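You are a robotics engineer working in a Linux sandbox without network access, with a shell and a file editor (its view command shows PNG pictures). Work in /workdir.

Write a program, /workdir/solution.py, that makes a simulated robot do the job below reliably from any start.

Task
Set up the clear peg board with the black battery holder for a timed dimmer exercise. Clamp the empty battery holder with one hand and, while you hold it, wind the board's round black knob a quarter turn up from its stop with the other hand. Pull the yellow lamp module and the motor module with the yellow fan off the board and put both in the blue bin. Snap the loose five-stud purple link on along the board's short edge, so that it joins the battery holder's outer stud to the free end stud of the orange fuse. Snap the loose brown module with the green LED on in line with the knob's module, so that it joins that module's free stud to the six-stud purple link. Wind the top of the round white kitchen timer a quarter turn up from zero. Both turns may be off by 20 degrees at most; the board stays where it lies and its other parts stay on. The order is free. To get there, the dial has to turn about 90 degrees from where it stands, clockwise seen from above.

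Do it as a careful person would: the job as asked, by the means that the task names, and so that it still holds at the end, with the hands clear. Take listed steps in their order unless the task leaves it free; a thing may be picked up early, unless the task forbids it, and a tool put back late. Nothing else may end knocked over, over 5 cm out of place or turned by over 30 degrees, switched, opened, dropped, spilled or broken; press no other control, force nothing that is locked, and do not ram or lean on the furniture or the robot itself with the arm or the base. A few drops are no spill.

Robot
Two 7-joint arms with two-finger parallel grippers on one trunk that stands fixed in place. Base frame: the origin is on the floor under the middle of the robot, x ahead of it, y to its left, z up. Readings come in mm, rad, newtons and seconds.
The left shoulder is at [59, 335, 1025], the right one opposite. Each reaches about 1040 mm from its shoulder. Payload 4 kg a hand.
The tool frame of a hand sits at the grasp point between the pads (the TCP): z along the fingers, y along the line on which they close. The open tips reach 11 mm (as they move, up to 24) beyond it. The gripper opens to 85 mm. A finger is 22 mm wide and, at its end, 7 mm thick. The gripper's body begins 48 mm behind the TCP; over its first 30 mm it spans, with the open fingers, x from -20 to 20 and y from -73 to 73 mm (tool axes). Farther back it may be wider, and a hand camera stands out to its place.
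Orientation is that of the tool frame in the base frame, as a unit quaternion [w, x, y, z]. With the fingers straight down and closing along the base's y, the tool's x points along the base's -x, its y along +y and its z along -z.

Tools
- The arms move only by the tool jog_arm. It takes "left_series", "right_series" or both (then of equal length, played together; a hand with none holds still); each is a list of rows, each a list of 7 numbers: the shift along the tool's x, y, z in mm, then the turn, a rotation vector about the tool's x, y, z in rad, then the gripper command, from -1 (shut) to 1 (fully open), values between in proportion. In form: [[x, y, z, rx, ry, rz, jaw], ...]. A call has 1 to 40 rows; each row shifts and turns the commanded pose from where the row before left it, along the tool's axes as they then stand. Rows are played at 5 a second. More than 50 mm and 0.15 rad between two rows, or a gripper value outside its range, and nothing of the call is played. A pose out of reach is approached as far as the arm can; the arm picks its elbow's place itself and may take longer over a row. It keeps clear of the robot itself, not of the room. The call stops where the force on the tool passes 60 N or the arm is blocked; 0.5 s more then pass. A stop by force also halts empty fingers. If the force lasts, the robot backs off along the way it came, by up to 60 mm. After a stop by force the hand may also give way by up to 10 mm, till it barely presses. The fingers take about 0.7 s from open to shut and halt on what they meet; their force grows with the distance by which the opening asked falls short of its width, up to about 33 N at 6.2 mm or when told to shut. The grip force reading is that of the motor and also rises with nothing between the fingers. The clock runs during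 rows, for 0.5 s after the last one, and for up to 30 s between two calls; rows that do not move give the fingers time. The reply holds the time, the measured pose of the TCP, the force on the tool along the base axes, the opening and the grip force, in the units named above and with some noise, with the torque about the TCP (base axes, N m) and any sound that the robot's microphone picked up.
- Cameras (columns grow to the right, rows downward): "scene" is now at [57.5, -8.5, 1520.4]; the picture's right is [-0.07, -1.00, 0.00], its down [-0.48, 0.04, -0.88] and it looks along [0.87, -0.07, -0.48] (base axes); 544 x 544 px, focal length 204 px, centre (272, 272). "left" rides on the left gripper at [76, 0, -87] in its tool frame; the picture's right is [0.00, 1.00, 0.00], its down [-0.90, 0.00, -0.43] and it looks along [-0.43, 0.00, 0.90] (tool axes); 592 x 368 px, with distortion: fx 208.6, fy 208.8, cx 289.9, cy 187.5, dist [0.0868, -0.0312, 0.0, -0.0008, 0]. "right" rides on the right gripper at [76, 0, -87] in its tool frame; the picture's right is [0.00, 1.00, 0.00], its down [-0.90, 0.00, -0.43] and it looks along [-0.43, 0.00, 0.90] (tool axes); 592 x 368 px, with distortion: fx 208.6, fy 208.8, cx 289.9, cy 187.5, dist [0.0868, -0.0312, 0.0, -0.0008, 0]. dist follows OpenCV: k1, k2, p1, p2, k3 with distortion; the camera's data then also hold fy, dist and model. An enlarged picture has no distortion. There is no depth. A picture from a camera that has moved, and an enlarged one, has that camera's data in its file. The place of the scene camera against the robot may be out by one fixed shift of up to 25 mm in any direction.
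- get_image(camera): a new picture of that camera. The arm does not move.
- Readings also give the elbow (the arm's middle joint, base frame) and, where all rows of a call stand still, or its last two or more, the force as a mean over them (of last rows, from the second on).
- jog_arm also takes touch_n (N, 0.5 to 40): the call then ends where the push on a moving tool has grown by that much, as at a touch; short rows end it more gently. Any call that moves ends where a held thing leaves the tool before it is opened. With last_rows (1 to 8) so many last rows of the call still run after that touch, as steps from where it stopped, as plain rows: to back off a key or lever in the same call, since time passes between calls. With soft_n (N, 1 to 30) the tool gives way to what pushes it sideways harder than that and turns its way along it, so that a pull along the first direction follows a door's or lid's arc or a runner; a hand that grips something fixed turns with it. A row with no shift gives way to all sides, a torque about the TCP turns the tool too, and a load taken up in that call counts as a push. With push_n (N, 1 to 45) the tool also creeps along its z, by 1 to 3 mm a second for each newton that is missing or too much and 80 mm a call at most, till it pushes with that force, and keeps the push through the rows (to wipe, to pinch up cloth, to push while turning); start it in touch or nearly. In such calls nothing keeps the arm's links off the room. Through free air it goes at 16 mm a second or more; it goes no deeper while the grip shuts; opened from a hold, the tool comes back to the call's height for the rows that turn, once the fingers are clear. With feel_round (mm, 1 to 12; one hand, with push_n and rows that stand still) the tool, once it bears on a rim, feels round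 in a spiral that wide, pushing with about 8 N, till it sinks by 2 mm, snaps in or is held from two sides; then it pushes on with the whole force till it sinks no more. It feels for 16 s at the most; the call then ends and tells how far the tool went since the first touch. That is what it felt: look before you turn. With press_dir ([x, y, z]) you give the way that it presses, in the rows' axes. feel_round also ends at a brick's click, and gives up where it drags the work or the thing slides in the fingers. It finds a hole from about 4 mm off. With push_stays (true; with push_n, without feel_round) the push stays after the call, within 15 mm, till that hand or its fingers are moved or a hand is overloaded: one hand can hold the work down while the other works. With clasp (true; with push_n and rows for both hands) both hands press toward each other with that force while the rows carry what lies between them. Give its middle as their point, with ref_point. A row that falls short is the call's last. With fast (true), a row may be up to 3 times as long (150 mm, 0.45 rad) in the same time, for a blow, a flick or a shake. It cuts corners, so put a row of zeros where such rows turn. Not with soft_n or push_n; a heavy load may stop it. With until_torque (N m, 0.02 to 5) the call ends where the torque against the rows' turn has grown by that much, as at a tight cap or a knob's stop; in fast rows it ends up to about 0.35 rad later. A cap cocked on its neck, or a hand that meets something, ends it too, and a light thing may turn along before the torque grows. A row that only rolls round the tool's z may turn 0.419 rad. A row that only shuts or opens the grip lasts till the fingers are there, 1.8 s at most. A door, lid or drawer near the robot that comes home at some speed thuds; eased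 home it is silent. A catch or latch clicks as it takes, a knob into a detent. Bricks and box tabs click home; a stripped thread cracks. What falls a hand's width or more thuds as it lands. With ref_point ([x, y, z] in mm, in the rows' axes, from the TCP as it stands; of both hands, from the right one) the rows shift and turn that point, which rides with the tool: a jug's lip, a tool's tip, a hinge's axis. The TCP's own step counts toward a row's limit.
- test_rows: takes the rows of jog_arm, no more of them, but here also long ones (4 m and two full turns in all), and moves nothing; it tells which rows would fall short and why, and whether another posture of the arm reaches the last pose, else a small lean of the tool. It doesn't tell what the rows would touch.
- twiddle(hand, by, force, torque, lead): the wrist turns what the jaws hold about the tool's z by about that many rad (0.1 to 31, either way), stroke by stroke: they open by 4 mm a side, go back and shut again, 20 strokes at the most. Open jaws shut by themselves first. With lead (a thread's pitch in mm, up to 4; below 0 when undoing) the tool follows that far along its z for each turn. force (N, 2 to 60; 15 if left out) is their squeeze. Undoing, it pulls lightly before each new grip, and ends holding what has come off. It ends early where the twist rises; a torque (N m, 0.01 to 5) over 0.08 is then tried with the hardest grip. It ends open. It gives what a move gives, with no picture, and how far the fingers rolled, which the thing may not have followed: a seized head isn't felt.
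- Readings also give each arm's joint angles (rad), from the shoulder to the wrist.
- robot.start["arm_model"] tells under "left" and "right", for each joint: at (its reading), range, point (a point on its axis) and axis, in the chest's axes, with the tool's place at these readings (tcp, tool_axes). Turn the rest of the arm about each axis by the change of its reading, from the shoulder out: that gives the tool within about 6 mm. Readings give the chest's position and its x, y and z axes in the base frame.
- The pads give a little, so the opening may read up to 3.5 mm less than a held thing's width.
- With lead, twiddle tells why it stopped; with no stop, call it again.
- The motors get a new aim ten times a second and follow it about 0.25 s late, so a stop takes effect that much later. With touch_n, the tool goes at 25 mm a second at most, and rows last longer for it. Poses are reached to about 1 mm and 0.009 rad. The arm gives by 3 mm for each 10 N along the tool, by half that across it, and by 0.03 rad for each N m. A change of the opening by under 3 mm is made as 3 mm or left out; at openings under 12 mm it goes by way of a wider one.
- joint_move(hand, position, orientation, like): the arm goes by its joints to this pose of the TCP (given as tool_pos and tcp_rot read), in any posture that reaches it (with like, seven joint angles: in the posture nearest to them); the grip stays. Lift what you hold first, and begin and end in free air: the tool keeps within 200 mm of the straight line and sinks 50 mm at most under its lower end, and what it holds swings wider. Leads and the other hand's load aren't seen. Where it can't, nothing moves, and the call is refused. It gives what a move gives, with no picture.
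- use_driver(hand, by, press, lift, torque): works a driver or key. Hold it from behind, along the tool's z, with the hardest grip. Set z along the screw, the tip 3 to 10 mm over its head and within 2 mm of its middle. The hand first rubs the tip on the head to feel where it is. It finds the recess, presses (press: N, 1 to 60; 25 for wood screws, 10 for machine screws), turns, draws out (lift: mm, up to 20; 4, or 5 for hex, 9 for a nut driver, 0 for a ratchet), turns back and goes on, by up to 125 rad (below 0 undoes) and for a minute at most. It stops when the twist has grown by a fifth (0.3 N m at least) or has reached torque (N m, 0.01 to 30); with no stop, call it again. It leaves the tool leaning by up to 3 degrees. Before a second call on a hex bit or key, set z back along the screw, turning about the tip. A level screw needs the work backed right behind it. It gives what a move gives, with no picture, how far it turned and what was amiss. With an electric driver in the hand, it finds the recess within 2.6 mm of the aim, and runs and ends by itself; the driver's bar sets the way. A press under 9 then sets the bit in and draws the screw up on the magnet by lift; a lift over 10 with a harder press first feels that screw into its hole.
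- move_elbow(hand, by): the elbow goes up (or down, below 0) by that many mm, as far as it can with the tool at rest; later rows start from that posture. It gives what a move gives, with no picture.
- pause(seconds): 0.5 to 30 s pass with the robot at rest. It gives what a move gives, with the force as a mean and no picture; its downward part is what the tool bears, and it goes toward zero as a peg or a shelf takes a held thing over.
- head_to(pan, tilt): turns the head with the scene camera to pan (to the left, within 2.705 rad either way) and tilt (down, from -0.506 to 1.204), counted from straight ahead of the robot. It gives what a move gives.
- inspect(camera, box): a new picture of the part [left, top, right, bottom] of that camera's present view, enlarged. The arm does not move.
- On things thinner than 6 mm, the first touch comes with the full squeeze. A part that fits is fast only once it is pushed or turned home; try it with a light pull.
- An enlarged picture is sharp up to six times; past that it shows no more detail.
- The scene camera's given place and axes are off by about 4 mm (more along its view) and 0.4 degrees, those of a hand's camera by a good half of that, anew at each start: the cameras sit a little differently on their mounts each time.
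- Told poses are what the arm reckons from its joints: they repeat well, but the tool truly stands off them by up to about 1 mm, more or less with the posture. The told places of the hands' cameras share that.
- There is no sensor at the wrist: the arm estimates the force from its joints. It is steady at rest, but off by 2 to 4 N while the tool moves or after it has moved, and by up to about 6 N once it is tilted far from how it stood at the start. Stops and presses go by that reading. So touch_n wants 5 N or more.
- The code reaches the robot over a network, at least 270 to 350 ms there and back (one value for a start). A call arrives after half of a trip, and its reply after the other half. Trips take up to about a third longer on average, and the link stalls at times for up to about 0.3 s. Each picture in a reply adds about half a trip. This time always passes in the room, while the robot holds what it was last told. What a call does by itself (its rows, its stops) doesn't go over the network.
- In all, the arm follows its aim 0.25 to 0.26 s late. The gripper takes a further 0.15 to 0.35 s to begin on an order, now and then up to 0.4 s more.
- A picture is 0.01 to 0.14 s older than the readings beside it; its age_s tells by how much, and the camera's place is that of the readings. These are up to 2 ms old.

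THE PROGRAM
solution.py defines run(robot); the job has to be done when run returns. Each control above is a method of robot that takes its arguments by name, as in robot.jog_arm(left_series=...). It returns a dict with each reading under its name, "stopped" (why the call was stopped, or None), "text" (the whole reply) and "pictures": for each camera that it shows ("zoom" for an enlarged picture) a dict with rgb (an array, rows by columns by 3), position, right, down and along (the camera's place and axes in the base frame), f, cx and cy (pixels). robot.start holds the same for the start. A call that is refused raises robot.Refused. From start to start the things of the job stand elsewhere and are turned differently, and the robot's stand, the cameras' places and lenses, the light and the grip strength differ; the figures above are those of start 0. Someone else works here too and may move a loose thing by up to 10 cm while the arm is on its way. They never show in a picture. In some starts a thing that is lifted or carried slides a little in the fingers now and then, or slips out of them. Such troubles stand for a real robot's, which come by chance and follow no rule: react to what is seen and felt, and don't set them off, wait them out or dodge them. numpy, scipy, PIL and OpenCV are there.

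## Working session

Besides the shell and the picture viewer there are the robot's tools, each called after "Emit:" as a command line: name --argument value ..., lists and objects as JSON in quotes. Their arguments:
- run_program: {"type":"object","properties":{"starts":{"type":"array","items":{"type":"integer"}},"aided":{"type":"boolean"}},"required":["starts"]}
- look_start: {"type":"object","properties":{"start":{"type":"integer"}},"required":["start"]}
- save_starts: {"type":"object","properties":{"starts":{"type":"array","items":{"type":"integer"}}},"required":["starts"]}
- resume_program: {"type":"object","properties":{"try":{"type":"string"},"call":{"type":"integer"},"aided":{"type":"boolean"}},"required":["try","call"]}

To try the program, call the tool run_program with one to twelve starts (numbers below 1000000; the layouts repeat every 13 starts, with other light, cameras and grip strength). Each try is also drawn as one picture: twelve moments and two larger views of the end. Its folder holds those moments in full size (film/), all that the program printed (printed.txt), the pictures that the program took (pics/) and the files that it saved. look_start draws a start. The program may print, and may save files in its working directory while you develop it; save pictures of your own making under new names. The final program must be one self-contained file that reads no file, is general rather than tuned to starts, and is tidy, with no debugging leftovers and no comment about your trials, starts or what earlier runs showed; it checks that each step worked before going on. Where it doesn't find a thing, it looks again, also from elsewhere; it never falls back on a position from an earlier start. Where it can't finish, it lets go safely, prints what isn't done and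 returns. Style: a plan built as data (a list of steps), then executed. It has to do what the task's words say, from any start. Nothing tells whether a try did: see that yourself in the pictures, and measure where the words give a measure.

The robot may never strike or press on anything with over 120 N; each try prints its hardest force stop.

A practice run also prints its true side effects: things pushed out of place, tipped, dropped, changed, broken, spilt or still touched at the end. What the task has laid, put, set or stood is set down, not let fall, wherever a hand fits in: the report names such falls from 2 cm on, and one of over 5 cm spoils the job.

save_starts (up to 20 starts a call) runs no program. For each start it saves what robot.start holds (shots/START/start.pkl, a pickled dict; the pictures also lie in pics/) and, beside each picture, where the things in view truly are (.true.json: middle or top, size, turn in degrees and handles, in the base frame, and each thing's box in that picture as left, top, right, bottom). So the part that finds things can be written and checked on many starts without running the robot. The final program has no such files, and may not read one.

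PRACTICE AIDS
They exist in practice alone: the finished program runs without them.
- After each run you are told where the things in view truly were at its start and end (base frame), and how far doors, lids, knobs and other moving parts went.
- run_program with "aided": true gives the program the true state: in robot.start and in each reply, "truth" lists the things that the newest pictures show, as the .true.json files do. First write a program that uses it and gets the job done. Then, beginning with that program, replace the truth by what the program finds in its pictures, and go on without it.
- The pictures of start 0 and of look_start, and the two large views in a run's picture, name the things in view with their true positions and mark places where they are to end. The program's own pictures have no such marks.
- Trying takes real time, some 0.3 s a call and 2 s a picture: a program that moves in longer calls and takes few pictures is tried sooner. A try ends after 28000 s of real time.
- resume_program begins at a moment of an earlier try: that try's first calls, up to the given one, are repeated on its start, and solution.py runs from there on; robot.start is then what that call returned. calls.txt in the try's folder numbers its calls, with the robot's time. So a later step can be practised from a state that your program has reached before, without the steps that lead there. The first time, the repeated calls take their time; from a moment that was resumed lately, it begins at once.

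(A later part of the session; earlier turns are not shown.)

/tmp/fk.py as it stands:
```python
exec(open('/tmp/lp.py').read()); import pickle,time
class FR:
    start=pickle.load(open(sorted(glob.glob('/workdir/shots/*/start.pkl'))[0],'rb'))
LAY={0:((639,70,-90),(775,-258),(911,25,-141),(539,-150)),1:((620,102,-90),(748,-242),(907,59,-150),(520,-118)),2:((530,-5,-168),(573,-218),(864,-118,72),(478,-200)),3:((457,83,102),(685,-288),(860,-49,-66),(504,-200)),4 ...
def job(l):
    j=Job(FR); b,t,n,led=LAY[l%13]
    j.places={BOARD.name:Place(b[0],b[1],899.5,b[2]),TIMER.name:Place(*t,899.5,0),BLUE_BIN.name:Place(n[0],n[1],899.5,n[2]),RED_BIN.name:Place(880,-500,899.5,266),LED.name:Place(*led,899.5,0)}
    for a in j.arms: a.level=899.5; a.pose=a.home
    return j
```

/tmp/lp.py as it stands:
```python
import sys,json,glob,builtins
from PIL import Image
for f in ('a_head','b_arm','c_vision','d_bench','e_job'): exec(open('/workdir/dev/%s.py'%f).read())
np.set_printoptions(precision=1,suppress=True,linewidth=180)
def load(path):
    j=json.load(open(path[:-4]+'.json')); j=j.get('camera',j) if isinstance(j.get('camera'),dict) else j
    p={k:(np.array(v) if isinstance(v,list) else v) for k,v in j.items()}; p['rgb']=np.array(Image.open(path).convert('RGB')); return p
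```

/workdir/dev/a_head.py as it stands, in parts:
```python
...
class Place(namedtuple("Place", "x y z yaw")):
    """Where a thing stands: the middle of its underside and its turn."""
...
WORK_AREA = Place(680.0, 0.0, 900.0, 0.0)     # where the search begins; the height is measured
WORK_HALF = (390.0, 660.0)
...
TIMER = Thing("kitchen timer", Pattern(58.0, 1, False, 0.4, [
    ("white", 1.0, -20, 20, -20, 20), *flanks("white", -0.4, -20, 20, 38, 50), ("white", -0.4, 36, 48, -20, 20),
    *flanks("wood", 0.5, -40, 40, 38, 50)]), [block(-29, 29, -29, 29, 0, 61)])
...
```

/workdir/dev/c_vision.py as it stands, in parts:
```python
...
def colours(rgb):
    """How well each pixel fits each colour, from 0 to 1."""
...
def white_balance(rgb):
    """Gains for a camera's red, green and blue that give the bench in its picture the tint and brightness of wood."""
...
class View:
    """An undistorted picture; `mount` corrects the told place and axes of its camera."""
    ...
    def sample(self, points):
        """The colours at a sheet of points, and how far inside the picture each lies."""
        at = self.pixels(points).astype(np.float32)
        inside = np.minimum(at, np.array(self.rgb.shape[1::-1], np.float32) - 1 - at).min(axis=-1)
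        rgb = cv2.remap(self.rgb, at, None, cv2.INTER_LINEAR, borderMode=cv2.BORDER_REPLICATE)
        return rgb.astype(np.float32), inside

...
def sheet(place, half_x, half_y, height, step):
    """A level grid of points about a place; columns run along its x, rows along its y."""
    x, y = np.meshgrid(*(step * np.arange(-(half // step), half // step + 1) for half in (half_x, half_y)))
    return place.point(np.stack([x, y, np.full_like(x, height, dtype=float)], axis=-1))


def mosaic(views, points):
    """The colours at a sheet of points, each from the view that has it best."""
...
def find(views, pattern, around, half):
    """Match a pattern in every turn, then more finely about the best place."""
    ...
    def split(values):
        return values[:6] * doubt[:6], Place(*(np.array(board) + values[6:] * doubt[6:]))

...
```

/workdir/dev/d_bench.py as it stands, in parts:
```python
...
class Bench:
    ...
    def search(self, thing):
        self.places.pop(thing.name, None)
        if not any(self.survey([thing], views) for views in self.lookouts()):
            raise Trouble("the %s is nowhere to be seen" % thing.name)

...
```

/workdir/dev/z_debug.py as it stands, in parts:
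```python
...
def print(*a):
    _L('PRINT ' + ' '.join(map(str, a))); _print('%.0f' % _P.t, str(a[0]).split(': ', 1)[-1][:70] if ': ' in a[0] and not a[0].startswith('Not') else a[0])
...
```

```bash
cd /workdir/dev; cat c_vision.py
```

```text
# ---------------------------------------------------------------- pictures

def ramp(values, low, high):
    return np.clip((values - low) / (high - low), 0.0, 1.0)


def colours(rgb):
    """How well each pixel fits each colour, from 0 to 1."""
    log = np.log(rgb + 8.0)
    red, blue = log[..., 0] - log[..., 1], log[..., 2] - log[..., 1]
    bright = rgb.max(axis=-1)
    lit = ramp(bright, 25, 42)
    neutral = ramp(np.hypot(red - 0.02, blue + 0.03), 0.19, 0.09)
    return {
        "purple": ramp(red, 0.12, 0.22) * ramp(blue, -0.10, 0.03) * ramp(red - blue, 0.6, 0.4) * lit,
        "orange": ramp(red, 0.30, 0.42) * ramp(blue, -0.18, -0.30) * ramp(bright, 70, 100),
        "brown": ramp(red, 0.18, 0.25) * ramp(abs(blue + 0.46), 0.26, 0.14) * ramp(bright, 140, 115) * lit,
        "yellow": ramp(blue, -0.55, -0.8) * ramp(red, 0.45, 0.35),
        "green": ramp(red, -0.05, -0.2) * ramp(blue, -0.05, -0.15) * lit,
        "blue": ramp(blue - red, 0.05, 0.25),
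        "red": ramp(red, 0.45, 0.65) * ramp(blue, -0.35, -0.25),
        "black": ramp(bright, 75, 50) * neutral,
        "white": ramp(bright, 70, 95) * neutral,
        "wood": ramp(np.hypot(red - 0.15, blue + 0.26), 0.18, 0.12) * lit,
    }


def white_balance(rgb):
    """Gains for a camera's red, green and blue that give the bench in its picture the tint and brightness of wood."""
    gains = np.ones(3)
    for _ in range(3):
        balanced = (rgb * gains).astype(np.float32)
        wood = balanced[colours(balanced)["wood"] > 0.9] + 8.0
        if len(wood) < 2000:
            break
        tint = [0.15, 0.0, -0.24] - np.median(np.log(wood / wood[:, [1]]), axis=0)
        level = np.percentile(wood[:, 1], 80)
        gains *= np.exp(np.clip(tint, -0.04, 0.04)) * np.clip(level, 122.0, 170.0) / level
    return gains


class View:
    """An undistorted picture; `mount` corrects the told place and axes of its camera."""

    def __init__(self, picture, mount):
        self.picture, self.mount = picture, mount
        self.rgb = picture["rgb"]
        told = np.column_stack([picture[name] for name in ("right", "down", "along")])
        self.position = picture["position"] + told @ mount[:3]
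        self.axes = told @ Rotation.from_rotvec(mount[3:], degrees=True).as_matrix()

    def pixels(self, points):
        seen = (np.asarray(points, float) - self.position) @ self.axes
        centre = [self.picture["cx"] - 0.5, self.picture["cy"] - 0.5]
        return self.picture["f"] * seen[..., :2] / np.maximum(seen[..., 2:], 1.0) + centre

    def meet(self, pixels, height):
        """Where the rays through the pixels meet a level."""
        flat = (np.asarray(pixels, float) + 0.5 - [self.picture["cx"], self.picture["cy"]]) / self.picture["f"]
        rays = flat @ self.axes[:, :2].T + self.axes[:, 2]
        return self.position + rays * ((height - self.position[2]) / rays[..., 2])[..., None]

    def sample(self, points):
        """The colours at a sheet of points, and how far inside the picture each lies."""
        at = self.pixels(points).astype(np.float32)
        inside = np.minimum(at, np.array(self.rgb.shape[1::-1], np.float32) - 1 - at).min(axis=-1)
        rgb = cv2.remap(self.rgb, at, None, cv2.INTER_LINEAR, borderMode=cv2.BORDER_REPLICATE)
        return rgb.astype(np.float32), inside

    def outline(self, place, shape, scale=1.0):
        """The pixels that a shape of convex pieces covers."""
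        mask = np.zeros([int(size * scale) for size in self.rgb.shape[:2]], np.uint8)
        for piece in shape:
            corners = (self.pixels(place.point(piece)) + 0.5) * scale - 0.5
            hull = cv2.convexHull(np.rint(np.clip(corners, -5e3, 5e3) * 16).astype(np.int32))
            cv2.fillConvexPoly(mask, hull, 1, shift=4)
        return mask

    def without(self, things, colour=None):
        """The view with some things, or one colour of theirs, painted over in a blue that no part has."""
        rgb = self.rgb.copy()
        for place, shape in things:
            covered = self.outline(place, shape) > 0
            if colour:
                covered[covered] = colours(rgb[covered])[colour] > 0.05
            rgb[covered] = 0, 0, 255
        return View(dict(self.picture, rgb=rgb), self.mount)


def sheet(place, half_x, half_y, height, step):
    """A level grid of points about a place; columns run along its x, rows along its y."""
    x, y = np.meshgrid(*(step * np.arange(-(half // step), half // step + 1) for half in (half_x, half_y)))
    return place.point(np.stack([x, y, np.full_like(x, height, dtype=float)], axis=-1))


def mosaic(views, points):
    """The colours at a sheet of points, each from the view that has it best."""
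    rgb = np.zeros(points.shape, np.float32)
    best = np.zeros(points.shape[:2], np.float32)
    for view in views:
        sampled, inside = view.sample(points)
        better = inside > best
        rgb[better], best[better] = sampled[better], inside[better]
    return rgb, best > 0


def match(views, pattern, around, half, step, yaws):
    """The place near `around` that best fits a colour pattern, and its score up to 1."""
    points = sheet(around._replace(yaw=0.0), *half, pattern.height, step)
    rgb, seen = mosaic(views, points)
    maps = {name: (fit * seen).astype(np.float32) for name, fit in colours(rgb).items()}
    outlines = [np.array([[x0, y0], [x1, y0], [x1, y1], [x0, y1]]) / step for _, _, x0, x1, y0, y1 in pattern.patches]
    radius = int(max(np.linalg.norm(outline, axis=1).max() for outline in outlines)) + 2
    best = -np.inf, None
    for yaw in yaws:
        kernels = {}
        for (colour, weight, *_), outline in zip(pattern.patches, outlines):
            patch = np.zeros((2 * radius + 1,) * 2, np.float32)
            corners = outline @ turn("z", yaw)[:2, :2].T + radius
            cv2.fillConvexPoly(patch, np.rint(corners * 16).astype(np.int32), 1.0, shift=4)
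            kernels[colour] = kernels.get(colour, 0) + patch * (weight / patch.sum())
        fits = [cv2.filter2D(maps[colour], -1, kernel, borderType=cv2.BORDER_CONSTANT)
                for colour, kernel in kernels.items()]
        scores = np.mean(fits, axis=0) if pattern.partly else np.sqrt(np.prod(np.clip(fits, 0.0, 1.0), axis=0))
        index = np.unravel_index(np.argmax(scores), scores.shape)
        if scores[index] > best[0]:
            best = float(scores[index]), Place(*points[index][:2], around.z, wrap(yaw))
    return best


def find(views, pattern, around, half):
    """Match a pattern in every turn, then more finely about the best place."""
    score, place = match(views, pattern, around, half, 3.0, np.arange(0.0, pattern.turns, 6.0))
    if score < pattern.least / 2:
        return score, place
    size = max(abs(edge) for patch in pattern.patches for edge in patch[2:]) * 1.3 + 15
    return match(views, pattern, place, (size, size), 1.5, place.yaw + np.arange(-4.5, 5.0, 1.5))


def stud_pixel(view, point, within):
    """The pixel of the bright round stud near a point, or None."""
    step, radius = 0.4, 14
    points = sheet(Place(*point, 0.0), *[within + radius * step + 1.0] * 2, 0.0, step)
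    rgb, inside = view.sample(points)
    if inside[tuple(np.array(inside.shape) // 2)] < 8:
        return None
    pale = cv2.GaussianBlur(np.log(rgb.min(axis=-1) + 20.0), (0, 0), 1.0)
    down, right = np.gradient(pale / step)
    size = np.hypot(right, down) + 0.06
    y, x = np.mgrid[-radius:radius + 1, -radius:radius + 1].astype(np.float32) * step
    distance = np.hypot(x, y) + 1e-6
    ring = np.exp(-0.5 * ((distance - STUD_RADIUS) / 0.4) ** 2)
    ring /= -ring.sum() * distance
    scores = (cv2.matchTemplate(right / size, ring * x, cv2.TM_CCORR)
              + cv2.matchTemplate(down / size, ring * y, cv2.TM_CCORR))
    row, column = np.unravel_index(np.argmax(scores), scores.shape)
    if scores[row, column] < 0.35 or not (0 < row < len(scores) - 1 and 0 < column < len(scores) - 1):
        return None
    peak = scores[row - 1:row + 2, column - 1:column + 2]
    fine = [0.5 * (a - c) / (a - 2 * b + c) * step for a, b, c in (peak[1], peak[:, 1])]
    return view.pixels(points[row + radius, column + radius] + [*fine, 0.0])


def sight_studs(view, place, studs, within):
    """Those of the studs that show in the view, and their pixels."""
    found = [(stud, stud_pixel(view, place.point(stud), within)) for stud in studs]
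    found = [pair for pair in found if pair[1] is not None]
    return (np.reshape([stud for stud, _ in found], (-1, 3)), np.reshape([pixel for _, pixel in found], (-1, 2)))


def stud_errors(view, place, studs, pixels):
    points = place.point(studs)
    return (view.meet(pixels, points[:, 2]) - points)[:, :2]


def fit_studs(view, starts, studs, least, height_doubt=0.1):
    """The place, refined from one of the starts, on which most studs agree; None if fewer than `least` do."""
    def refine(start):
        place = start
        for within in (5.0, 4.0, 2.5):
            seen = sight_studs(view, place, studs, within)
            if len(seen[0]) < least:
                return 0, None
            place = Place(*least_squares(
                lambda values: np.append(stud_errors(view, Place(*values), *seen), (values[2] - start.z) / height_doubt),
                place, loss="soft_l1", f_scale=0.5).x)
        return np.count_nonzero(np.linalg.norm(stud_errors(view, place, *seen), axis=1) < 1.6), place

    count, place = max(map(refine, starts), key=first)
    return place if count >= least else None


def fit_board(view, place, studs, least, height_doubt=0.1):
    """Like fit_studs; the board's colours leave its place along its length in some doubt."""
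    return fit_studs(view, [place.child(shift, 0, 0) for shift in (0, -7, 7)], studs, least, height_doubt)


def adjust(sightings, board, doubt):
    """The camera's mount correction and the board's place that best explain the sighted studs.

    `doubt` tells how far the six parts of the mount and the four of the place may be out.
    """
    doubt = np.array(doubt, float)

    def split(values):
        return values[:6] * doubt[:6], Place(*(np.array(board) + values[6:] * doubt[6:]))

    def errors(values):
        mount, place = split(values)
        misses = np.concatenate([stud_errors(View(picture, mount), place, studs, pixels).ravel()
                                 for picture, studs, pixels in sightings]) / 0.6
        return np.concatenate([np.arcsinh(misses), values])

    return split(least_squares(errors, np.zeros(10)).x)


def fit_outline(views, colour, shape, starts, first_step):
    """The place at which a shape best covers its colour, and how well its rim fits, up to 1."""
    def evidence(view):
        rgb = cv2.GaussianBlur(view.rgb.astype(np.float32), (0, 0), 0.8)
        fits = colours(rgb)
        return fits[colour] - (1 - fits[colour]) * ramp(rgb.max(axis=-1), 45, 70)

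    def climb(place, steps, scale):
        images = [cv2.resize(image, [int(size * scale) for size in image.shape[::-1]], interpolation=cv2.INTER_AREA)
                  for image in evidences]

        def cover(trial):
            return sum(float(image[view.outline(trial, shape, scale) > 0].sum()) for view, image in zip(views, images))

        best = cover(place), place
        for step in steps:
            for _ in range(12):
                trial = max((cover(moved), moved) for moved in (Place(*(best[1] + step * move)) for move in moves))
                if trial[0] <= best[0]:
                    break
                best = trial
        return best

    evidences = [evidence(view) for view in views]
    moves = np.array([[1, 0, 0, 0], [0, 1, 0, 0], [0, 0, 0, 0.5]])[:2 if len(shape) == 1 else 3]
    moves = np.vstack([moves, -moves])
    _, place = max(climb(start, [first_step, first_step / 2, first_step / 4], 0.35) for start in starts)
    _, place = climb(place, [4.0, 2.0, 1.0, 0.5], 1.0)
    within, without = [], []
    for view, image in zip(views, evidences):
        mask, ring = view.outline(place, shape), np.ones((13, 13), np.uint8)
        within += [image[(mask > 0) & (cv2.erode(mask, ring) == 0)]]
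        without += [image[(mask == 0) & (cv2.dilate(mask, ring) > 0)]]
    within, without = np.concatenate(within), np.concatenate(without)
    return (within.mean() - without.mean()) / 2 if min(len(within), len(without)) > 200 else 0.0, place


def fit_pose(views, part, rough):
    """How well a part's faces fit the views, and its pose near a rough place, tilted as it may be."""
    def blurred(view):
        blur = 1.2 * view.picture["f"] / np.linalg.norm(view.position - rough.pose.at)
        return {name: cv2.GaussianBlur(fit, (0, 0), blur) for name, fit in colours(view.rgb.astype(np.float32)).items()}

    def poses(values):
        axes = Rotation.from_euler("ZXY", values[3:].T, degrees=True).as_matrix()
        return rough.pose.at + values[:3].T - axes @ [0.0, 0.0, 0.6 * height], axes

    def misfit(values):
        at, axes = poses(values)
        score = 0.02 * np.minimum((axes[:, 2] @ part.shape[0].T).min(axis=1) + at[:, 2] - rough.z + 1, 0.0)
        for colour, weight, normal, points, chance in part.faces:
            world = np.einsum("kij,snj->ksni", axes, points.reshape(-1, *points.shape[-2:])) + at[:, None, None]
            fits = []
            for view, fit in zip(views, maps):
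                pixels = view.pixels(world).astype(np.float32).reshape(len(at), -1, 2)
                fit = cv2.remap(fit[colour], pixels, None, cv2.INTER_LINEAR).reshape(world.shape[:3]).mean(axis=2)
                rays, facing = view.position - at, np.ones(len(at))
                if normal is not None:
                    facing = np.sum(axes @ normal * rays, axis=1) / np.linalg.norm(rays, axis=1)
                fits.append((fit - chance) * ramp(facing, 0.0, 0.4)[:, None])
            score += weight * np.mean(fits, axis=0).max(axis=1)
        return -score

    maps, height = [blurred(view) for view in views], np.vstack(part.shape)[:, 2].max()
    rolls = [(-25, 25)] * 3 + [(20, 75)] + [(70, 130), (130, 200)] * 2
    best = least_of(misfit, [[(-45, 45), (-45, 45), (0, 60), (-185, 185), (-40, 40), roll] for roll in rolls], 25, 150)
    at, axes = poses(best.x[:, None])
    return -best.fun, Pose(at[0], axes[0])


def knob_top(view, point):
    """The middle of the knob's top near a point and the bearing of its white line, or None."""
    step, radius = 0.15, 47
    points = sheet(Place(*point, 0.0), 12.5, 12.5, 0.0, step)
    grey = view.sample(points)[0].mean(axis=-1)
    grey -= 0.6 * cv2.morphologyEx(grey, cv2.MORPH_OPEN, cv2.getStructuringElement(cv2.MORPH_ELLIPSE, (19, 19)))
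    middles = points[radius:-radius, radius:-radius]
    aside = np.linalg.norm(middles - point, axis=-1)
    y, x = np.mgrid[-radius:radius + 1, -radius:radius + 1].astype(np.float32) * step
    disc = (np.hypot(x, y) < radius * step).astype(np.float32)
    total, squares = (cv2.matchTemplate(image, disc, cv2.TM_CCORR) for image in (grey, grey ** 2))
    spread = np.sqrt(np.maximum(squares - total ** 2 / disc.sum(), 0.0) + disc.sum())
    fits = []
    for angle in range(-180, 180, 2):
        cos, sin = math.cos(math.radians(angle)), math.sin(math.radians(angle))
        line = ramp(abs(x * cos + y * sin - 3.5), 3.3, 3.0) * ramp(abs(y * cos - x * sin), 0.8, 0.5)
        line = disc * (line - line.sum() / disc.sum())
        scores = cv2.matchTemplate(grey, line / np.linalg.norm(line), cv2.TM_CCORR) / spread - 0.02 * aside
        _, likeness, _, (column, row) = cv2.minMaxLoc(scores)
        fits.append((likeness, angle, row, column))
    likeness, angle, row, column = max(fits)
    return (middles[row, column], angle) if likeness > 0.7 else None


def dial_scale(view, timer):
    """The marks on the side of the dial that faces the camera, unrolled in half degrees."""
    angles = np.radians(bearing(view.position - timer.pose.at) + np.arange(-60.0, 60.0, 0.5))
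    around, height = np.meshgrid(angles, np.arange(36.5, 50.0, 0.5))
    rgb, _ = view.sample(timer.pose.at + np.stack([DIAL_RADIUS * np.cos(around), DIAL_RADIUS * np.sin(around), height], -1))
    grey = np.log(rgb.mean(axis=-1) + 4.0)
    return cv2.GaussianBlur(grey, (0, 0), 1.0) - cv2.GaussianBlur(grey, (61, 1), 14.0)


def dial_shift(before, after, most):
    """How far the marks have moved clockwise between two unrolled scales, or None."""
    scores = []
    for shift in range(-8, int(2 * most)):
        old, new = before[2:-2, max(shift, 0):][:, :before.shape[1] - abs(shift)], after[:, max(-shift, 0):]
        scores.append((cv2.matchTemplate(new[:, :old.shape[1]], old, cv2.TM_CCOEFF_NORMED).max(), shift / 2))
    likeness, angle = max(scores)
    return angle if likeness > 0.45 else None
```

```bash
cd /workdir/runs/078_start8100; cat > /tmp/sheet.py <<'E'
import sys,glob,cv2,numpy as np,json
run=sys.argv[1]; lo,hi=int(sys.argv[2]),int(sys.argv[3]); only=sys.argv[4] if len(sys.argv)>4 else ''
fs=sorted(glob.glob('/workdir/runs/%s/pics/*.png'%run),key=lambda f:int(f.split('/')[-1].split('_')[0]))
ims=[]
for f in fs:
    n=int(f.split('/')[-1].split('_')[0])
    if lo<=n<=hi:
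        j=json.load(open(f[:-4]+'.json'))
        if only=='hand' and j['position'][2]>1450: continue
        im=cv2.imread(f); k=min(380/im.shape[1],250/im.shape[0]); im=cv2.resize(im,None,fx=k,fy=k,interpolation=cv2.INTER_AREA)
        o=np.zeros((250,380,3),np.uint8); o[:im.shape[0],:im.shape[1]]=im
        cv2.putText(o,'%d %s'%(n,np.round(j['position']).astype(int).tolist()),(4,16),0,0.5,(0,255,255),1); ims.append(o)
ims=ims[:24]
while len(ims)%4: ims.append(np.zeros((250,380,3),np.uint8))
cv2.imwrite('/tmp/a.png',np.vstack([np.hstack(ims[i:i+4]) for i in range(0,len(ims),4)]))
E
python3 /tmp/sheet.py 078_start8100 515 640 hand
```

```text
(no output)
```

View /tmp/a.png

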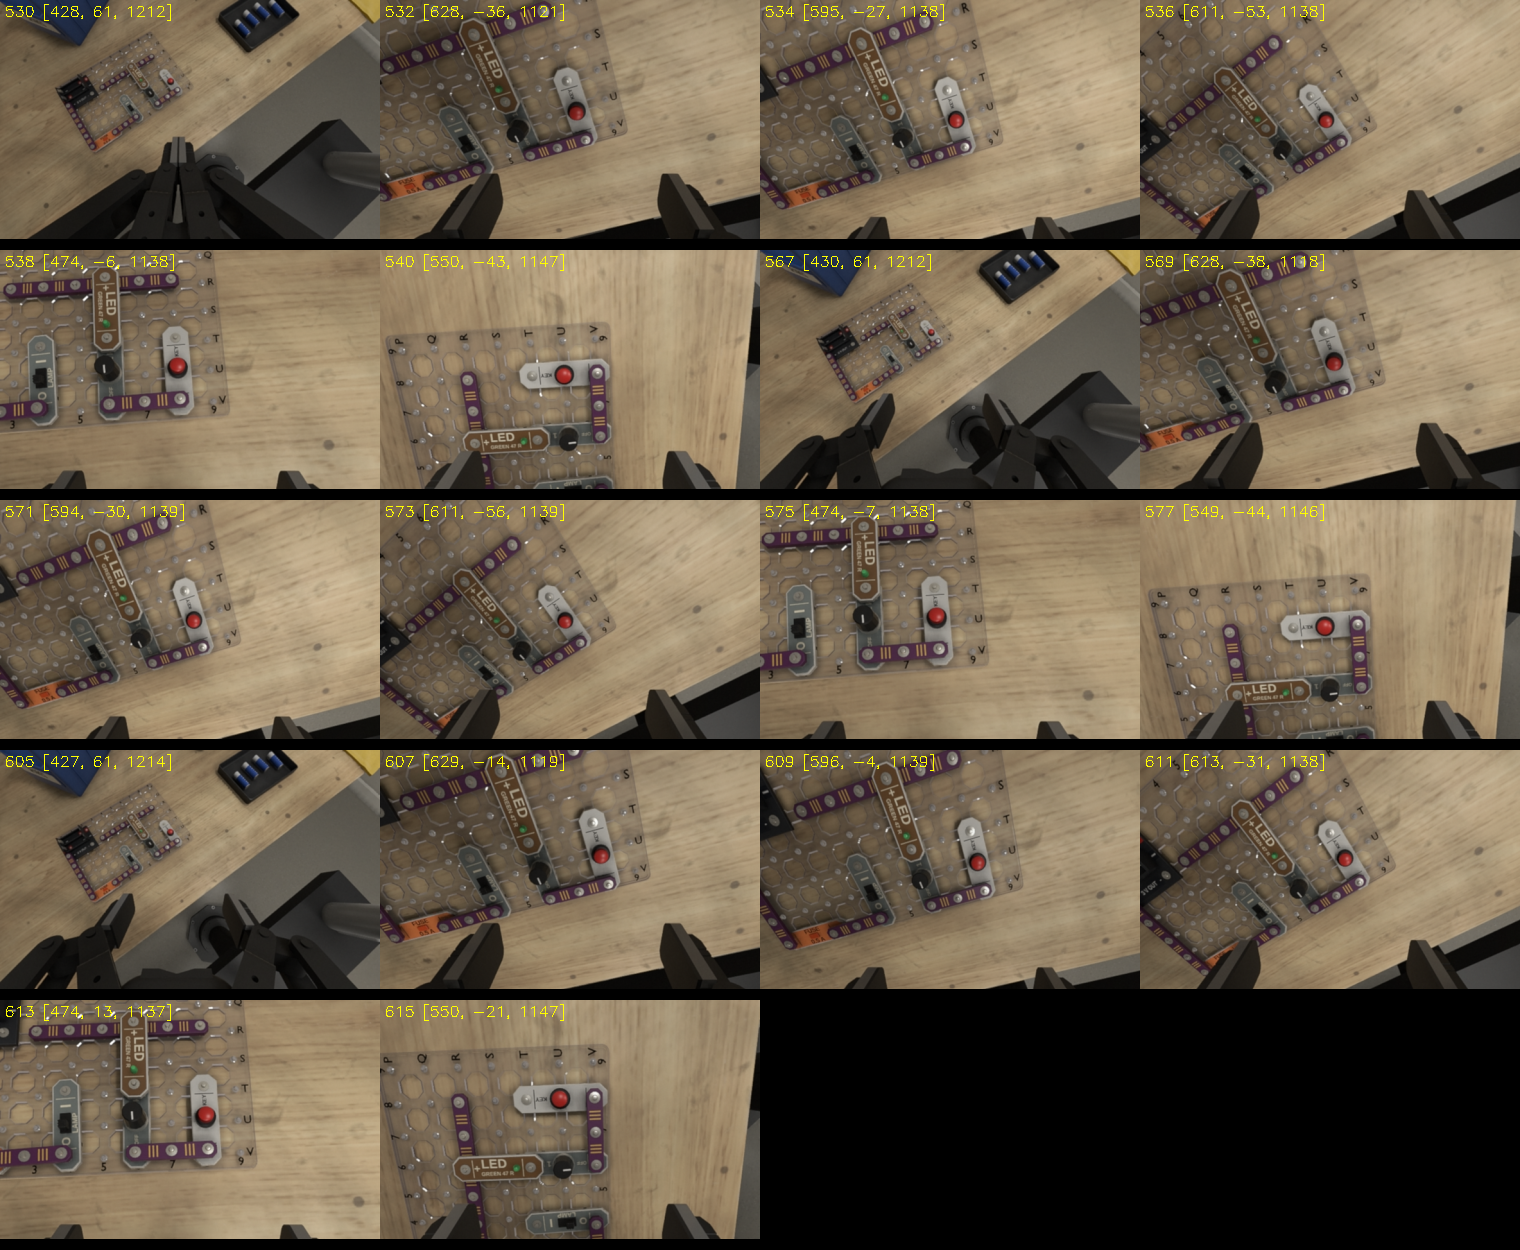

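```bash
cat > /tmp/q52.py <<'E'
exec(open('/tmp/fk.py').read())
R='/workdir/runs/078_start8100/pics/'
g=white_balance(load(R+'000_scene.png')['rgb']); print('gains',np.round(g,3).tolist())
V=[]
for n in range(9,15):
    p=load(R+'%03d_zoom.png'%n); V.append(View(dict(p,rgb=(p['rgb']*g).astype(np.float32)),np.zeros(6)))
print(find(V,TIMER.pattern,WORK_AREA,WORK_HALF))
T=Place(748,-242,899.5,0)
print(find(V,TIMER.pattern,T,(80,80)))
pts=sheet(T,90,90,58.0,0.5); rgb,seen=mosaic(V,pts); c=colours(rgb)
print(rgb[170:190,170:190].reshape(-1,3).mean(0))
o=np.hstack([np.clip(rgb,0,255)]+[np.repeat(c[k][...,None],3,2)*255 for k in ('white','wood')])
cv2.imwrite('/tmp/a.png',o.astype(np.uint8)[...,::-1])
E
python3 /tmp/q52.py; sed -n 150,284p /workdir/dev/a_head.py
```

```text
gains [1.033, 1.0, 0.887]
(0.24550612270832062, Place(x=np.float64(534.5), y=np.float64(-342.0), z=900.0, yaw=np.float64(-4.5)))
(0.0, Place(x=np.float64(670.0), y=np.float64(-320.0), z=899.5, yaw=np.float64(0.0)))
[170.2 146.6 115.7]


# ---------------------------------------------------------------- the things of the job

# A pattern is a thing seen from above: patches of (colour, weight, x0, x1, y0, y1) at one height.
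# It must score `least`; with `partly` one of its colours may be hidden.
Pattern = namedtuple("Pattern", "height turns partly least patches")
# A face is a set of points on a part, or several sets for what can spin, that shows from one side or from all.
# Its colour counts as far as it fits better than by `chance`.
Face = namedtuple("Face", "colour weight normal points chance", defaults=[0.0])
# A pinch is a point on a part, the part's axis along which the fingers close on it, the size of what they
# enclose, how unsure that hold is, and the part's own boxes that the fingers have to avoid.
Pinch = namedtuple("Pinch", "point axis size risk avoid", defaults=[()])
Thing = namedtuple("Thing", "name pattern shape")
Part = namedtuple("Part", "name pattern shape faces width studs seat pinches")


def flanks(colour, weight, x0, x1, y0, y1):
    """A patch and its opposite across the thing's middle."""
    return [(colour, weight, x0, x1, y0, y1), (colour, weight, -x1, -x0, -y1, -y0)]


def grid(xs, ys, zs):
    return np.array(list(itertools.product(xs, ys, zs)), float)


def plate_pinches(width, end, *avoid):
    """Pinches by a plate's edges and by its faces, from its middle out to `end`."""
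    return [Pinch((0, along, STUD_TOP / 2), axis, (width, 0, STUD_TOP), abs(along), avoid)
            for axis, last in ((0, end), (2, end + 7)) for along in (0, 14, -14, last, -last)]


def stud_pinches(width):
    """Pinches for a plate that lies close by the board, over whose edge one finger has to pass."""
    return [Pinch((0, along, STUD_TOP), 0, (width, 0, STUD_TOP), 150) for along in (28, -28)]


def module_faces(colour, weight):
    """The pale plate of a module with its coloured top."""
    along = range(-30, 31, 10)
    return [Face(colour, weight, UP, grid((-6.5, 6.5), (-33, -27, -20, -14, 14, 20, 27, 33), [PLATE]), 0.25),
            Face("white", 0.3, UP, grid([0], (-30, -26, 26, 30), [9]), 0.25),
            Face("white", 0.8, -UP, grid((-8, 0, 8), (-33, -20, -7, 7, 20, 33), [2.5]), 0.25),
            Face("white", -0.3, -UP, grid((-15, 15), along, [2.5])),
            Face("white", -0.15, -UP, grid((-4, 4), (-43, 43), [2.5])),
            *[Face("white", 0.4, [side, 0, 0], grid([11 * side], along, [5]), 0.25) for side in (1, -1)]]


WORK_AREA = Place(680.0, 0.0, 900.0, 0.0)     # where the search begins; the height is measured
WORK_HALF = (390.0, 660.0)
DESK_LAMP = [(WORK_AREA, block(-70, 420, 430, 900, 305, 600))]   # the space that is left to its shade
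PLATE, STUD_TOP, STUD_RADIUS = 7.0, 10.0, 4.3   # of every snap part, from its underside
UPPER_LEVEL = 12.2                              # underside of a part that is snapped onto others

BOARD_MODULES = [block(x - 12, x + 12, -96, -16, 0, 11) for x in (-14, 42, 98)]
BOARD = Thing("peg board", Pattern(14.0, 360, True, 0.3, [
    ("purple", 0.7, 0, 84, 22, 34), ("purple", 0.2, -48, -28, 22, 34), ("purple", 0.6, -72, -12, -90, -78),
    ("purple", 0.6, 40, 100, -90, -78), ("orange", 0.7, -134, -80, -93, -75), ("black", 0.4, -134, -62, 20, 78)]),
    [block(-140, 140, -98, 98, 0, 5), block(-137, -59, 17, 81, 0, 26), block(-49, 105, 21, 35, 0, 11),
     block(-137, -59, -95, -73, 0, 13), block(-77, -7, -91, -77, 0, 20), block(35, 105, -91, -77, 0, 20),
     *BOARD_MODULES, *[block(x - 8, x + 8, -65, -47, 0, top) for x, top in ((-14, 22), (42, 31), (98, 24))]])
BOARD_STUDS = np.array([(x, 28, 12.0) for x in (-126, -70, -42, 14, 42, 70)] + [(-126, -84, 12.0), (42, -28, 12.0)]
                       + [(x, -84, 19.4) for x in (-70, -42, -14, 42, 70, 98)])
BOARD_LINKS = [block(-54, 110, 17, 39, 5, 15), block(-82, -2, -95, -73, 12, 22), block(30, 110, -95, -73, 12, 22)]
PROBE_STUDS = [(42.0, 28.0, 15.0), (-42.0, -84.0, 22.2), (70.0, -84.0, 22.2)]
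HOLDER, HOLDER_WIDTH = (-98.0, 49.0, 19.0), 59.0
KNOB = (42.0, -56.0, 31.0)                      # the middle of its top
PRESS_SPOTS = [(70.0, -84.0, 22.2), (-98.0, 28.0, 12.0), (42.0, -84.0, 22.2), (98.0, -84.0, 22.2),
               (14.0, 28.0, 15.0), (-14.0, -28.0, 15.0), (98.0, -28.0, 15.0)]

MODULE, MODULE_STUDS = block(-11, 11, -39, 39, 0, PLATE, 26), grid([0], (-28, 28), [PLATE])
MODULE_WIDTH, LINK_WIDTH = 22.6, 13.3
BULB, MOTOR, PROPELLER = block(-7, 7, -7, 7, 0, 33), block(-10, 10, -10, 10, 0, 38), rings([(30, 33), (30, 42)], 8)
YELLOW_SPOT = Pattern(20.0, 1, True, 0.12, [
    ("yellow", 1.0, -15, 15, -15, 15), *flanks("yellow", -2, -60, 60, 50, 70), *flanks("yellow", -2, 50, 70, -60, 60)])
PALE_UNDERSIDE = Pattern(8.0, 180, False, 0.5, [
    ("white", 1.0, -8, 8, -35, 35), *flanks("white", -0.6, 15, 23, -35, 35), *flanks("white", -0.6, -8, 8, 44, 52),
    *flanks("wood", 0.4, 15, 23, -35, 35), *flanks("wood", 0.2, -8, 8, 44, 52)])
STRIPES = (-43, -41, -15, -13, 13, 15, 41, 43)    # along a link's top
BLADES = np.array([np.vstack([grid((8, 15, 22, 28), (-3, 3), [38]) @ turn("z", spin + blade) for blade in (0, 120, 240)])
                   for spin in range(0, 120, 15)])
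LAMP = Part(
    "lamp module", YELLOW_SPOT, [MODULE, BULB],
    [*module_faces("yellow", 1.4), Face("yellow", -0.4, UP, grid((-13, 13), range(-30, 31, 10), [PLATE])),
     Face("wood", -0.3, None, grid((-2, 2), (-2, 2), (13, 20, 27))),
     Face("white", 0.4, None, grid((-2, 2), (-2, 2), (15, 24, 28)), 0.25)],
    MODULE_WIDTH, MODULE_STUDS, (-14, 0),
    plate_pinches(MODULE_WIDTH, 27, BULB) + [Pinch((0, 0, 19), axis, (16, 16, 22), 14) for axis in (0, 1)])
FAN = Part(
    "fan module", YELLOW_SPOT, [MODULE, PROPELLER, MOTOR],
    [*module_faces("black", 0.4), Face("yellow", 1.0, None, BLADES), Face("yellow", -0.6, None, rings([(40, 38)], 16)),
     Face("wood", -0.3, None, grid((-4, 4), (-4, 4), (13, 20, 26)))],
    MODULE_WIDTH, MODULE_STUDS, (98, 0),
    [*plate_pinches(MODULE_WIDTH, 27, PROPELLER, MOTOR), Pinch((0, 0, 21), 2, (MODULE_WIDTH, 0, 42), 16),
     *[Pinch((0, 0, 35), axis, (62, 62, 20), 150) for axis in (0, 1)]])
LINK = Part(
    "five-stud link",
    Pattern(PLATE, 180, True, 0.3, [("purple", 1.0, -5, 5, -62, 62), *flanks("purple", -0.4, -5, 5, 66, 84),
                                    *flanks("purple", -0.4, 12, 20, -62, 62)]),
    [block(-6.5, 6.5, -63, 63, 0, PLATE, 21)],
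    [Face("purple", 1.0, None, grid((-4.5, 4.5), (-49, -35, -21, -7, 7, 21, 35, 49), [5.5])),
     Face("purple", -0.4, None, grid((-11, 11), range(-56, 57, 14), [5.5])),
     *[Face("purple", -0.5 * side, side * UP, grid((-2, 2), STRIPES, [5 + 2 * side]), 0.65) for side in (1, -1)],
     *[Face("white", 0.4, side * UP, grid((-2, 2), range(-56, 57, 28), [5 + 3.5 * side])) for side in (1, -1)]],
    LINK_WIDTH, grid([0], range(-56, 57, 28), [PLATE]), (-126, -28),
    plate_pinches(LINK_WIDTH, 50) + stud_pinches(LINK_WIDTH))
LED = Part(
    "LED module",
    Pattern(PLATE, 180, False, 0.3, [("brown", 1.4, -9, 9, -36, 36), *flanks("brown", -0.5, 14, 22, -36, 36),
                                     ("green", 40, -9, 9, -24, 24)]),
    [MODULE],
    [*module_faces("brown", 1.2), Face("brown", -0.4, UP, grid((-11, 11), range(-30, 31, 10), [PLATE])),
     Face("green", 0.3, UP, grid([0], (-15, 15), [9])[:, None])],
    MODULE_WIDTH, MODULE_STUDS, (42, 0), plate_pinches(MODULE_WIDTH, 27) + stud_pinches(MODULE_WIDTH))

BIN_SHAPE = [block(-74, -68, -117, 115, 0, 125), block(68, 74, -117, 115, 0, 125),
             block(-74, 74, 103, 115, 0, 125), block(-74, 74, -117, 115, 0, 65)]
BIN_FLOOR, BIN_RIM = 4.0, 125.0
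BIN_MOUTH = np.vstack([block(-78, 78, -120, 120, BIN_RIM, BIN_RIM), block(-78, 78, -120, -120, 60, 60)])
BIN_LABEL = block(-74, 74, -118, -118, 18, 65)
BLUE_BIN, RED_BIN = (Thing(colour + " bin", Pattern(60.0, 1, False, 0.4, [
    (colour, 1.0, -80, 80, -60, 60), ("wood", 0.6, -150, 0, 150, 200), ("wood", 0.6, -150, 0, -200, -150)]),
    BIN_SHAPE) for colour in ("blue", "red"))

DIAL_RADIUS, DIAL_GRIP = 31.0, 43.5
DIAL_SHAPE = [rings([(DIAL_RADIUS, 35.5), (DIAL_RADIUS, 52), (29.5, 57), (26, 60), (22, 61)], 48)]
TIMER = Thing("kitchen timer", Pattern(58.0, 1, False, 0.4, [
    ("white", 1.0, -20, 20, -20, 20), *flanks("white", -0.4, -20, 20, 38, 50), ("white", -0.4, 36, 48, -20, 20),
    *flanks("wood", 0.5, -40, 40, 38, 50)]), [block(-29, 29, -29, 29, 0, 61)])


def room_in_bin(local):
    """The least distance to the bin's walls for sets of points in its frame; below 0 in a wall."""
    x, y, z = np.moveaxis(local, -1, 0)
    inside = np.minimum(np.minimum(67 - abs(x), 103 - y), np.maximum(y + 108, z - 65))
```

View /tmp/a.png

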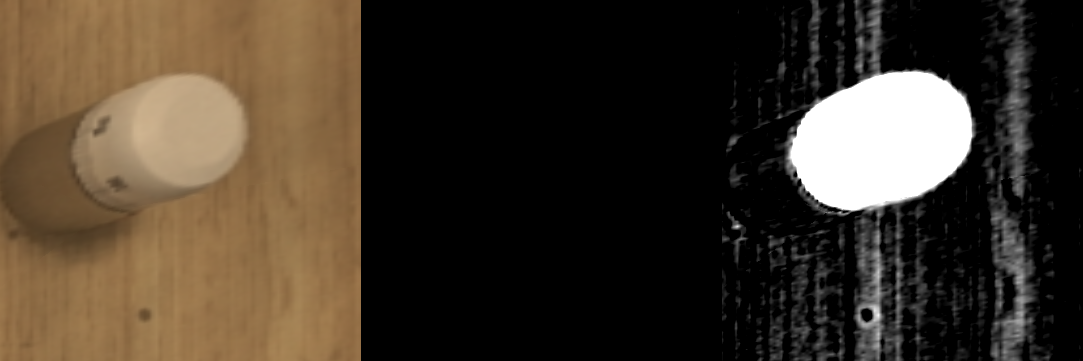

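```bash
cat > /tmp/q53.py <<'E'
exec(open('/tmp/fk.py').read())
import re,os
seen={}
for d in sorted(glob.glob('/workdir/runs/*_start*'))+sorted(glob.glob('/workdir/shots/*')):
    m=re.search(r'(\d+)$',d)
    if m and os.path.exists(d+'/pics/000_scene.png') and os.path.exists(d+'/pics/000_left.png'): seen[int(m.group(1))]=d
print(len(seen))
D={k:{c:load(d+'/pics/000_%s.png'%c) for c in ('scene','left','right')} for k,d in seen.items()}
pickle.dump(D,open('/tmp/starts.pkl','wb'))
p=D[8100]['scene']; rgb=p['rgb'].astype(np.float32); g=white_balance(p['rgb'])
w0=colours(rgb)['wood']>0.9; w1=colours((rgb*g).astype(np.float32))['wood']>0.9
cv2.imwrite('/tmp/a.png',np.hstack([rgb,rgb*w0[...,None],np.clip(rgb*g,0,255)*w1[...,None]]).astype(np.uint8)[...,::-1])
E
python3 /tmp/q53.py
```

```text
192
```

View /tmp/a.png

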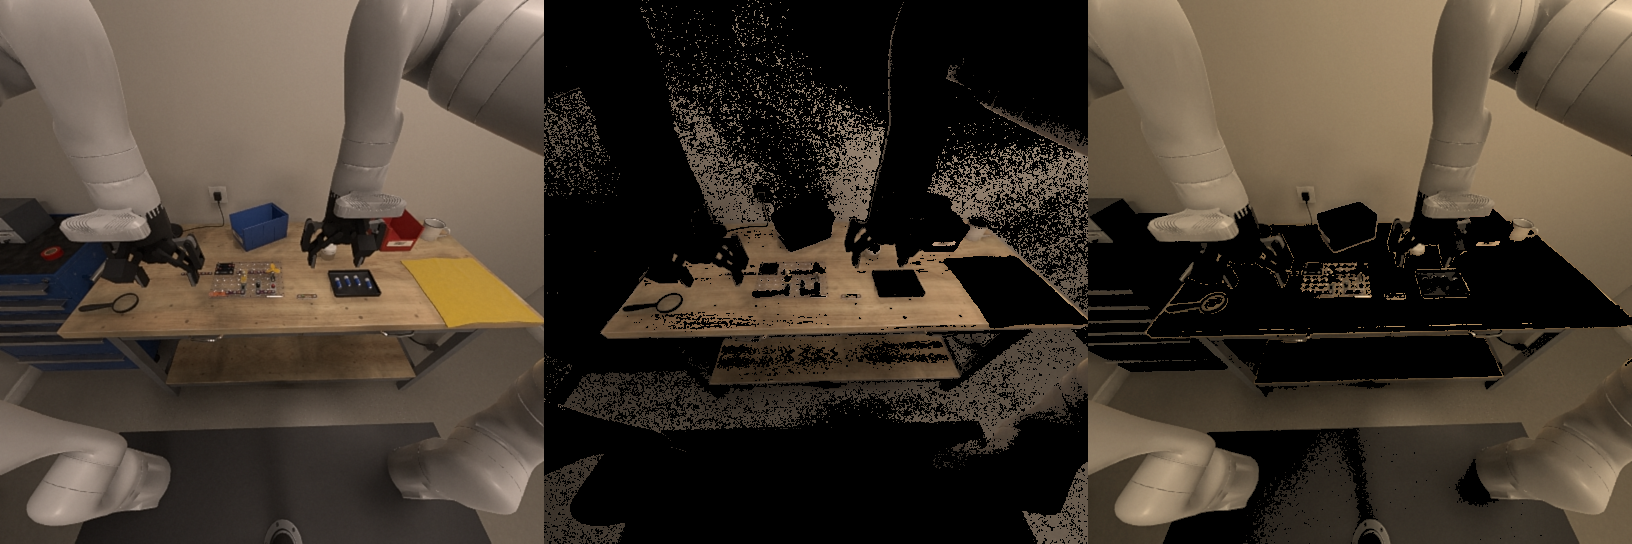

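```bash
cat > /tmp/q54.py <<'E'
exec(open('/tmp/fk.py').read())
D=pickle.load(open('/tmp/starts.pkl','rb'))
def wb(picture, verbose=False):
    rgb, inside = View(picture, np.zeros(6)).sample(sheet(WORK_AREA, 260.0, 560.0, 0.0, 4.0))
    bench = rgb[inside > 0] + 8.0
    tints = np.log(bench / bench[:, [1]])
    tint = np.array([0.15, 0.0, -0.24]); ns=[]
    for within in (0.2, 0.12, 0.08):
        wood = (np.linalg.norm(tints - tint, axis=1) < within) & (bench[:, 1] > 50)
        tint = np.median(tints[wood], axis=0); ns.append(wood.sum())
    level = np.percentile(bench[wood, 1], 80)
    return tint, level, ns[-1], len(bench)
out={c:[] for c in ('scene','left','right')}
for k,d in D.items():
    for c,p in d.items():
        t,l,n,N=wb(p); g=white_balance(p['rgb'])
        out[c].append([k,t[0],t[2],l,n,n/N,0.15-np.log(g[0]/g[1]),-0.24-np.log(g[2]/g[1]),g[1]])
np.set_printoptions(precision=3,suppress=True)
for c,a in out.items():
    a=np.array(a); print(c); print(np.percentile(a,[0,2,25,50,75,98,100],axis=0)[:,1:])
    diff=np.hypot(a[:,1]-a[:,6],a[:,2]-a[:,7]); print(np.percentile(diff,[50,90,98]));print(a[np.argsort(-diff)[:5]])
E
python3 /tmp/q54.py
```

```text
scene
[[    0.043    -0.312    70.    17483.        0.475     0.036    -0.32      1.   ]
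 [    0.105    -0.291   111.82  18136.3       0.493     0.102    -0.297     1.   ]
 [    0.143    -0.258   130.    20084.5       0.546     0.141    -0.262     1.   ]
 [    0.155    -0.246   137.    21658.5       0.589     0.156    -0.249     1.   ]
 [    0.17     -0.234   142.    23393.        0.643     0.172    -0.236     1.   ]
 [    0.204    -0.208   160.36  26066.7       0.708     0.206    -0.206     1.151]
 [    0.227    -0.181   165.    27149.        0.738     0.216    -0.12      1.962]]
[0.003 0.008 0.012]
[[ 8100.        0.227    -0.298   129.    22743.        0.618     0.117    -0.12      1.   ]
 [ 6015.        0.179    -0.271    70.    21661.        0.588     0.195    -0.305     1.962]
 [ 7000.        0.204    -0.28    134.    21799.        0.592     0.211    -0.289     1.   ]
 [ 7019.        0.184    -0.268   117.    20195.        0.549     0.189    -0.279     1.119]
 [ 4004.        0.182    -0.285   142.    19471.        0.529     0.187    -0.296     1.   ]]
left
[[    0.094    -0.324   122.    10975.        0.447     0.094    -0.327     0.905]
 [    0.103    -0.284   129.82  12775.2       0.471     0.102    -0.286     0.93 ]
 [    0.134    -0.257   150.    18832.        0.569     0.133    -0.257     1.   ]
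 [    0.153    -0.246   158.    21130.        0.592     0.153    -0.244     1.   ]
 [    0.17     -0.233   168.    21845.5       0.609     0.171    -0.23      1.   ]
 [    0.199    -0.21    184.36  22973.34      0.639     0.204    -0.206     1.   ]
 [    0.24     -0.197   192.    23262.        0.67      0.243    -0.189     1.025]]
[0.003 0.006 0.007]
[[ 6014.        0.197    -0.28    148.    12480.        0.512     0.204    -0.286     1.   ]
 [ 7016.        0.18     -0.26    129.    11566.        0.472     0.187    -0.265     1.   ]
 [ 8109.        0.128    -0.197   182.    17822.        0.542     0.127    -0.189     0.944]
 [   26.        0.174    -0.259   162.    14688.        0.591     0.181    -0.263     1.   ]
 [ 7037.        0.139    -0.211   165.    22790.        0.622     0.137    -0.204     0.977]]
right
[[    0.034    -0.297   113.    17504.        0.483     0.03     -0.3       0.891]
 [    0.082    -0.29    121.82  18369.1       0.505     0.077    -0.294     0.964]
 [    0.137    -0.257   138.75  21085.        0.576     0.134    -0.256     1.   ]
 [    0.151    -0.245   147.    21933.        0.601     0.149    -0.242     1.   ]
 [    0.167    -0.233   154.    22889.75      0.627     0.165    -0.229     1.   ]
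 [    0.215    -0.203   167.18  23837.44      0.652     0.217    -0.199     1.   ]
 [    0.251    -0.192   189.    24131.        0.658     0.254    -0.186     1.   ]]
[0.004 0.006 0.008]
[[  6022.         0.116     -0.217    142.     21211.         0.581      0.111     -0.209      1.   ]
 [500321.         0.136     -0.203    113.     21780.         0.595      0.131     -0.195      1.   ]
 [    42.         0.113     -0.213    151.     21920.         0.598      0.108     -0.206      1.   ]
 [  3571.         0.073     -0.192    127.     19712.         0.539      0.066     -0.186      1.   ]
 [  7035.         0.083     -0.195    144.     21942.         0.601      0.077     -0.189      1.   ]]
```

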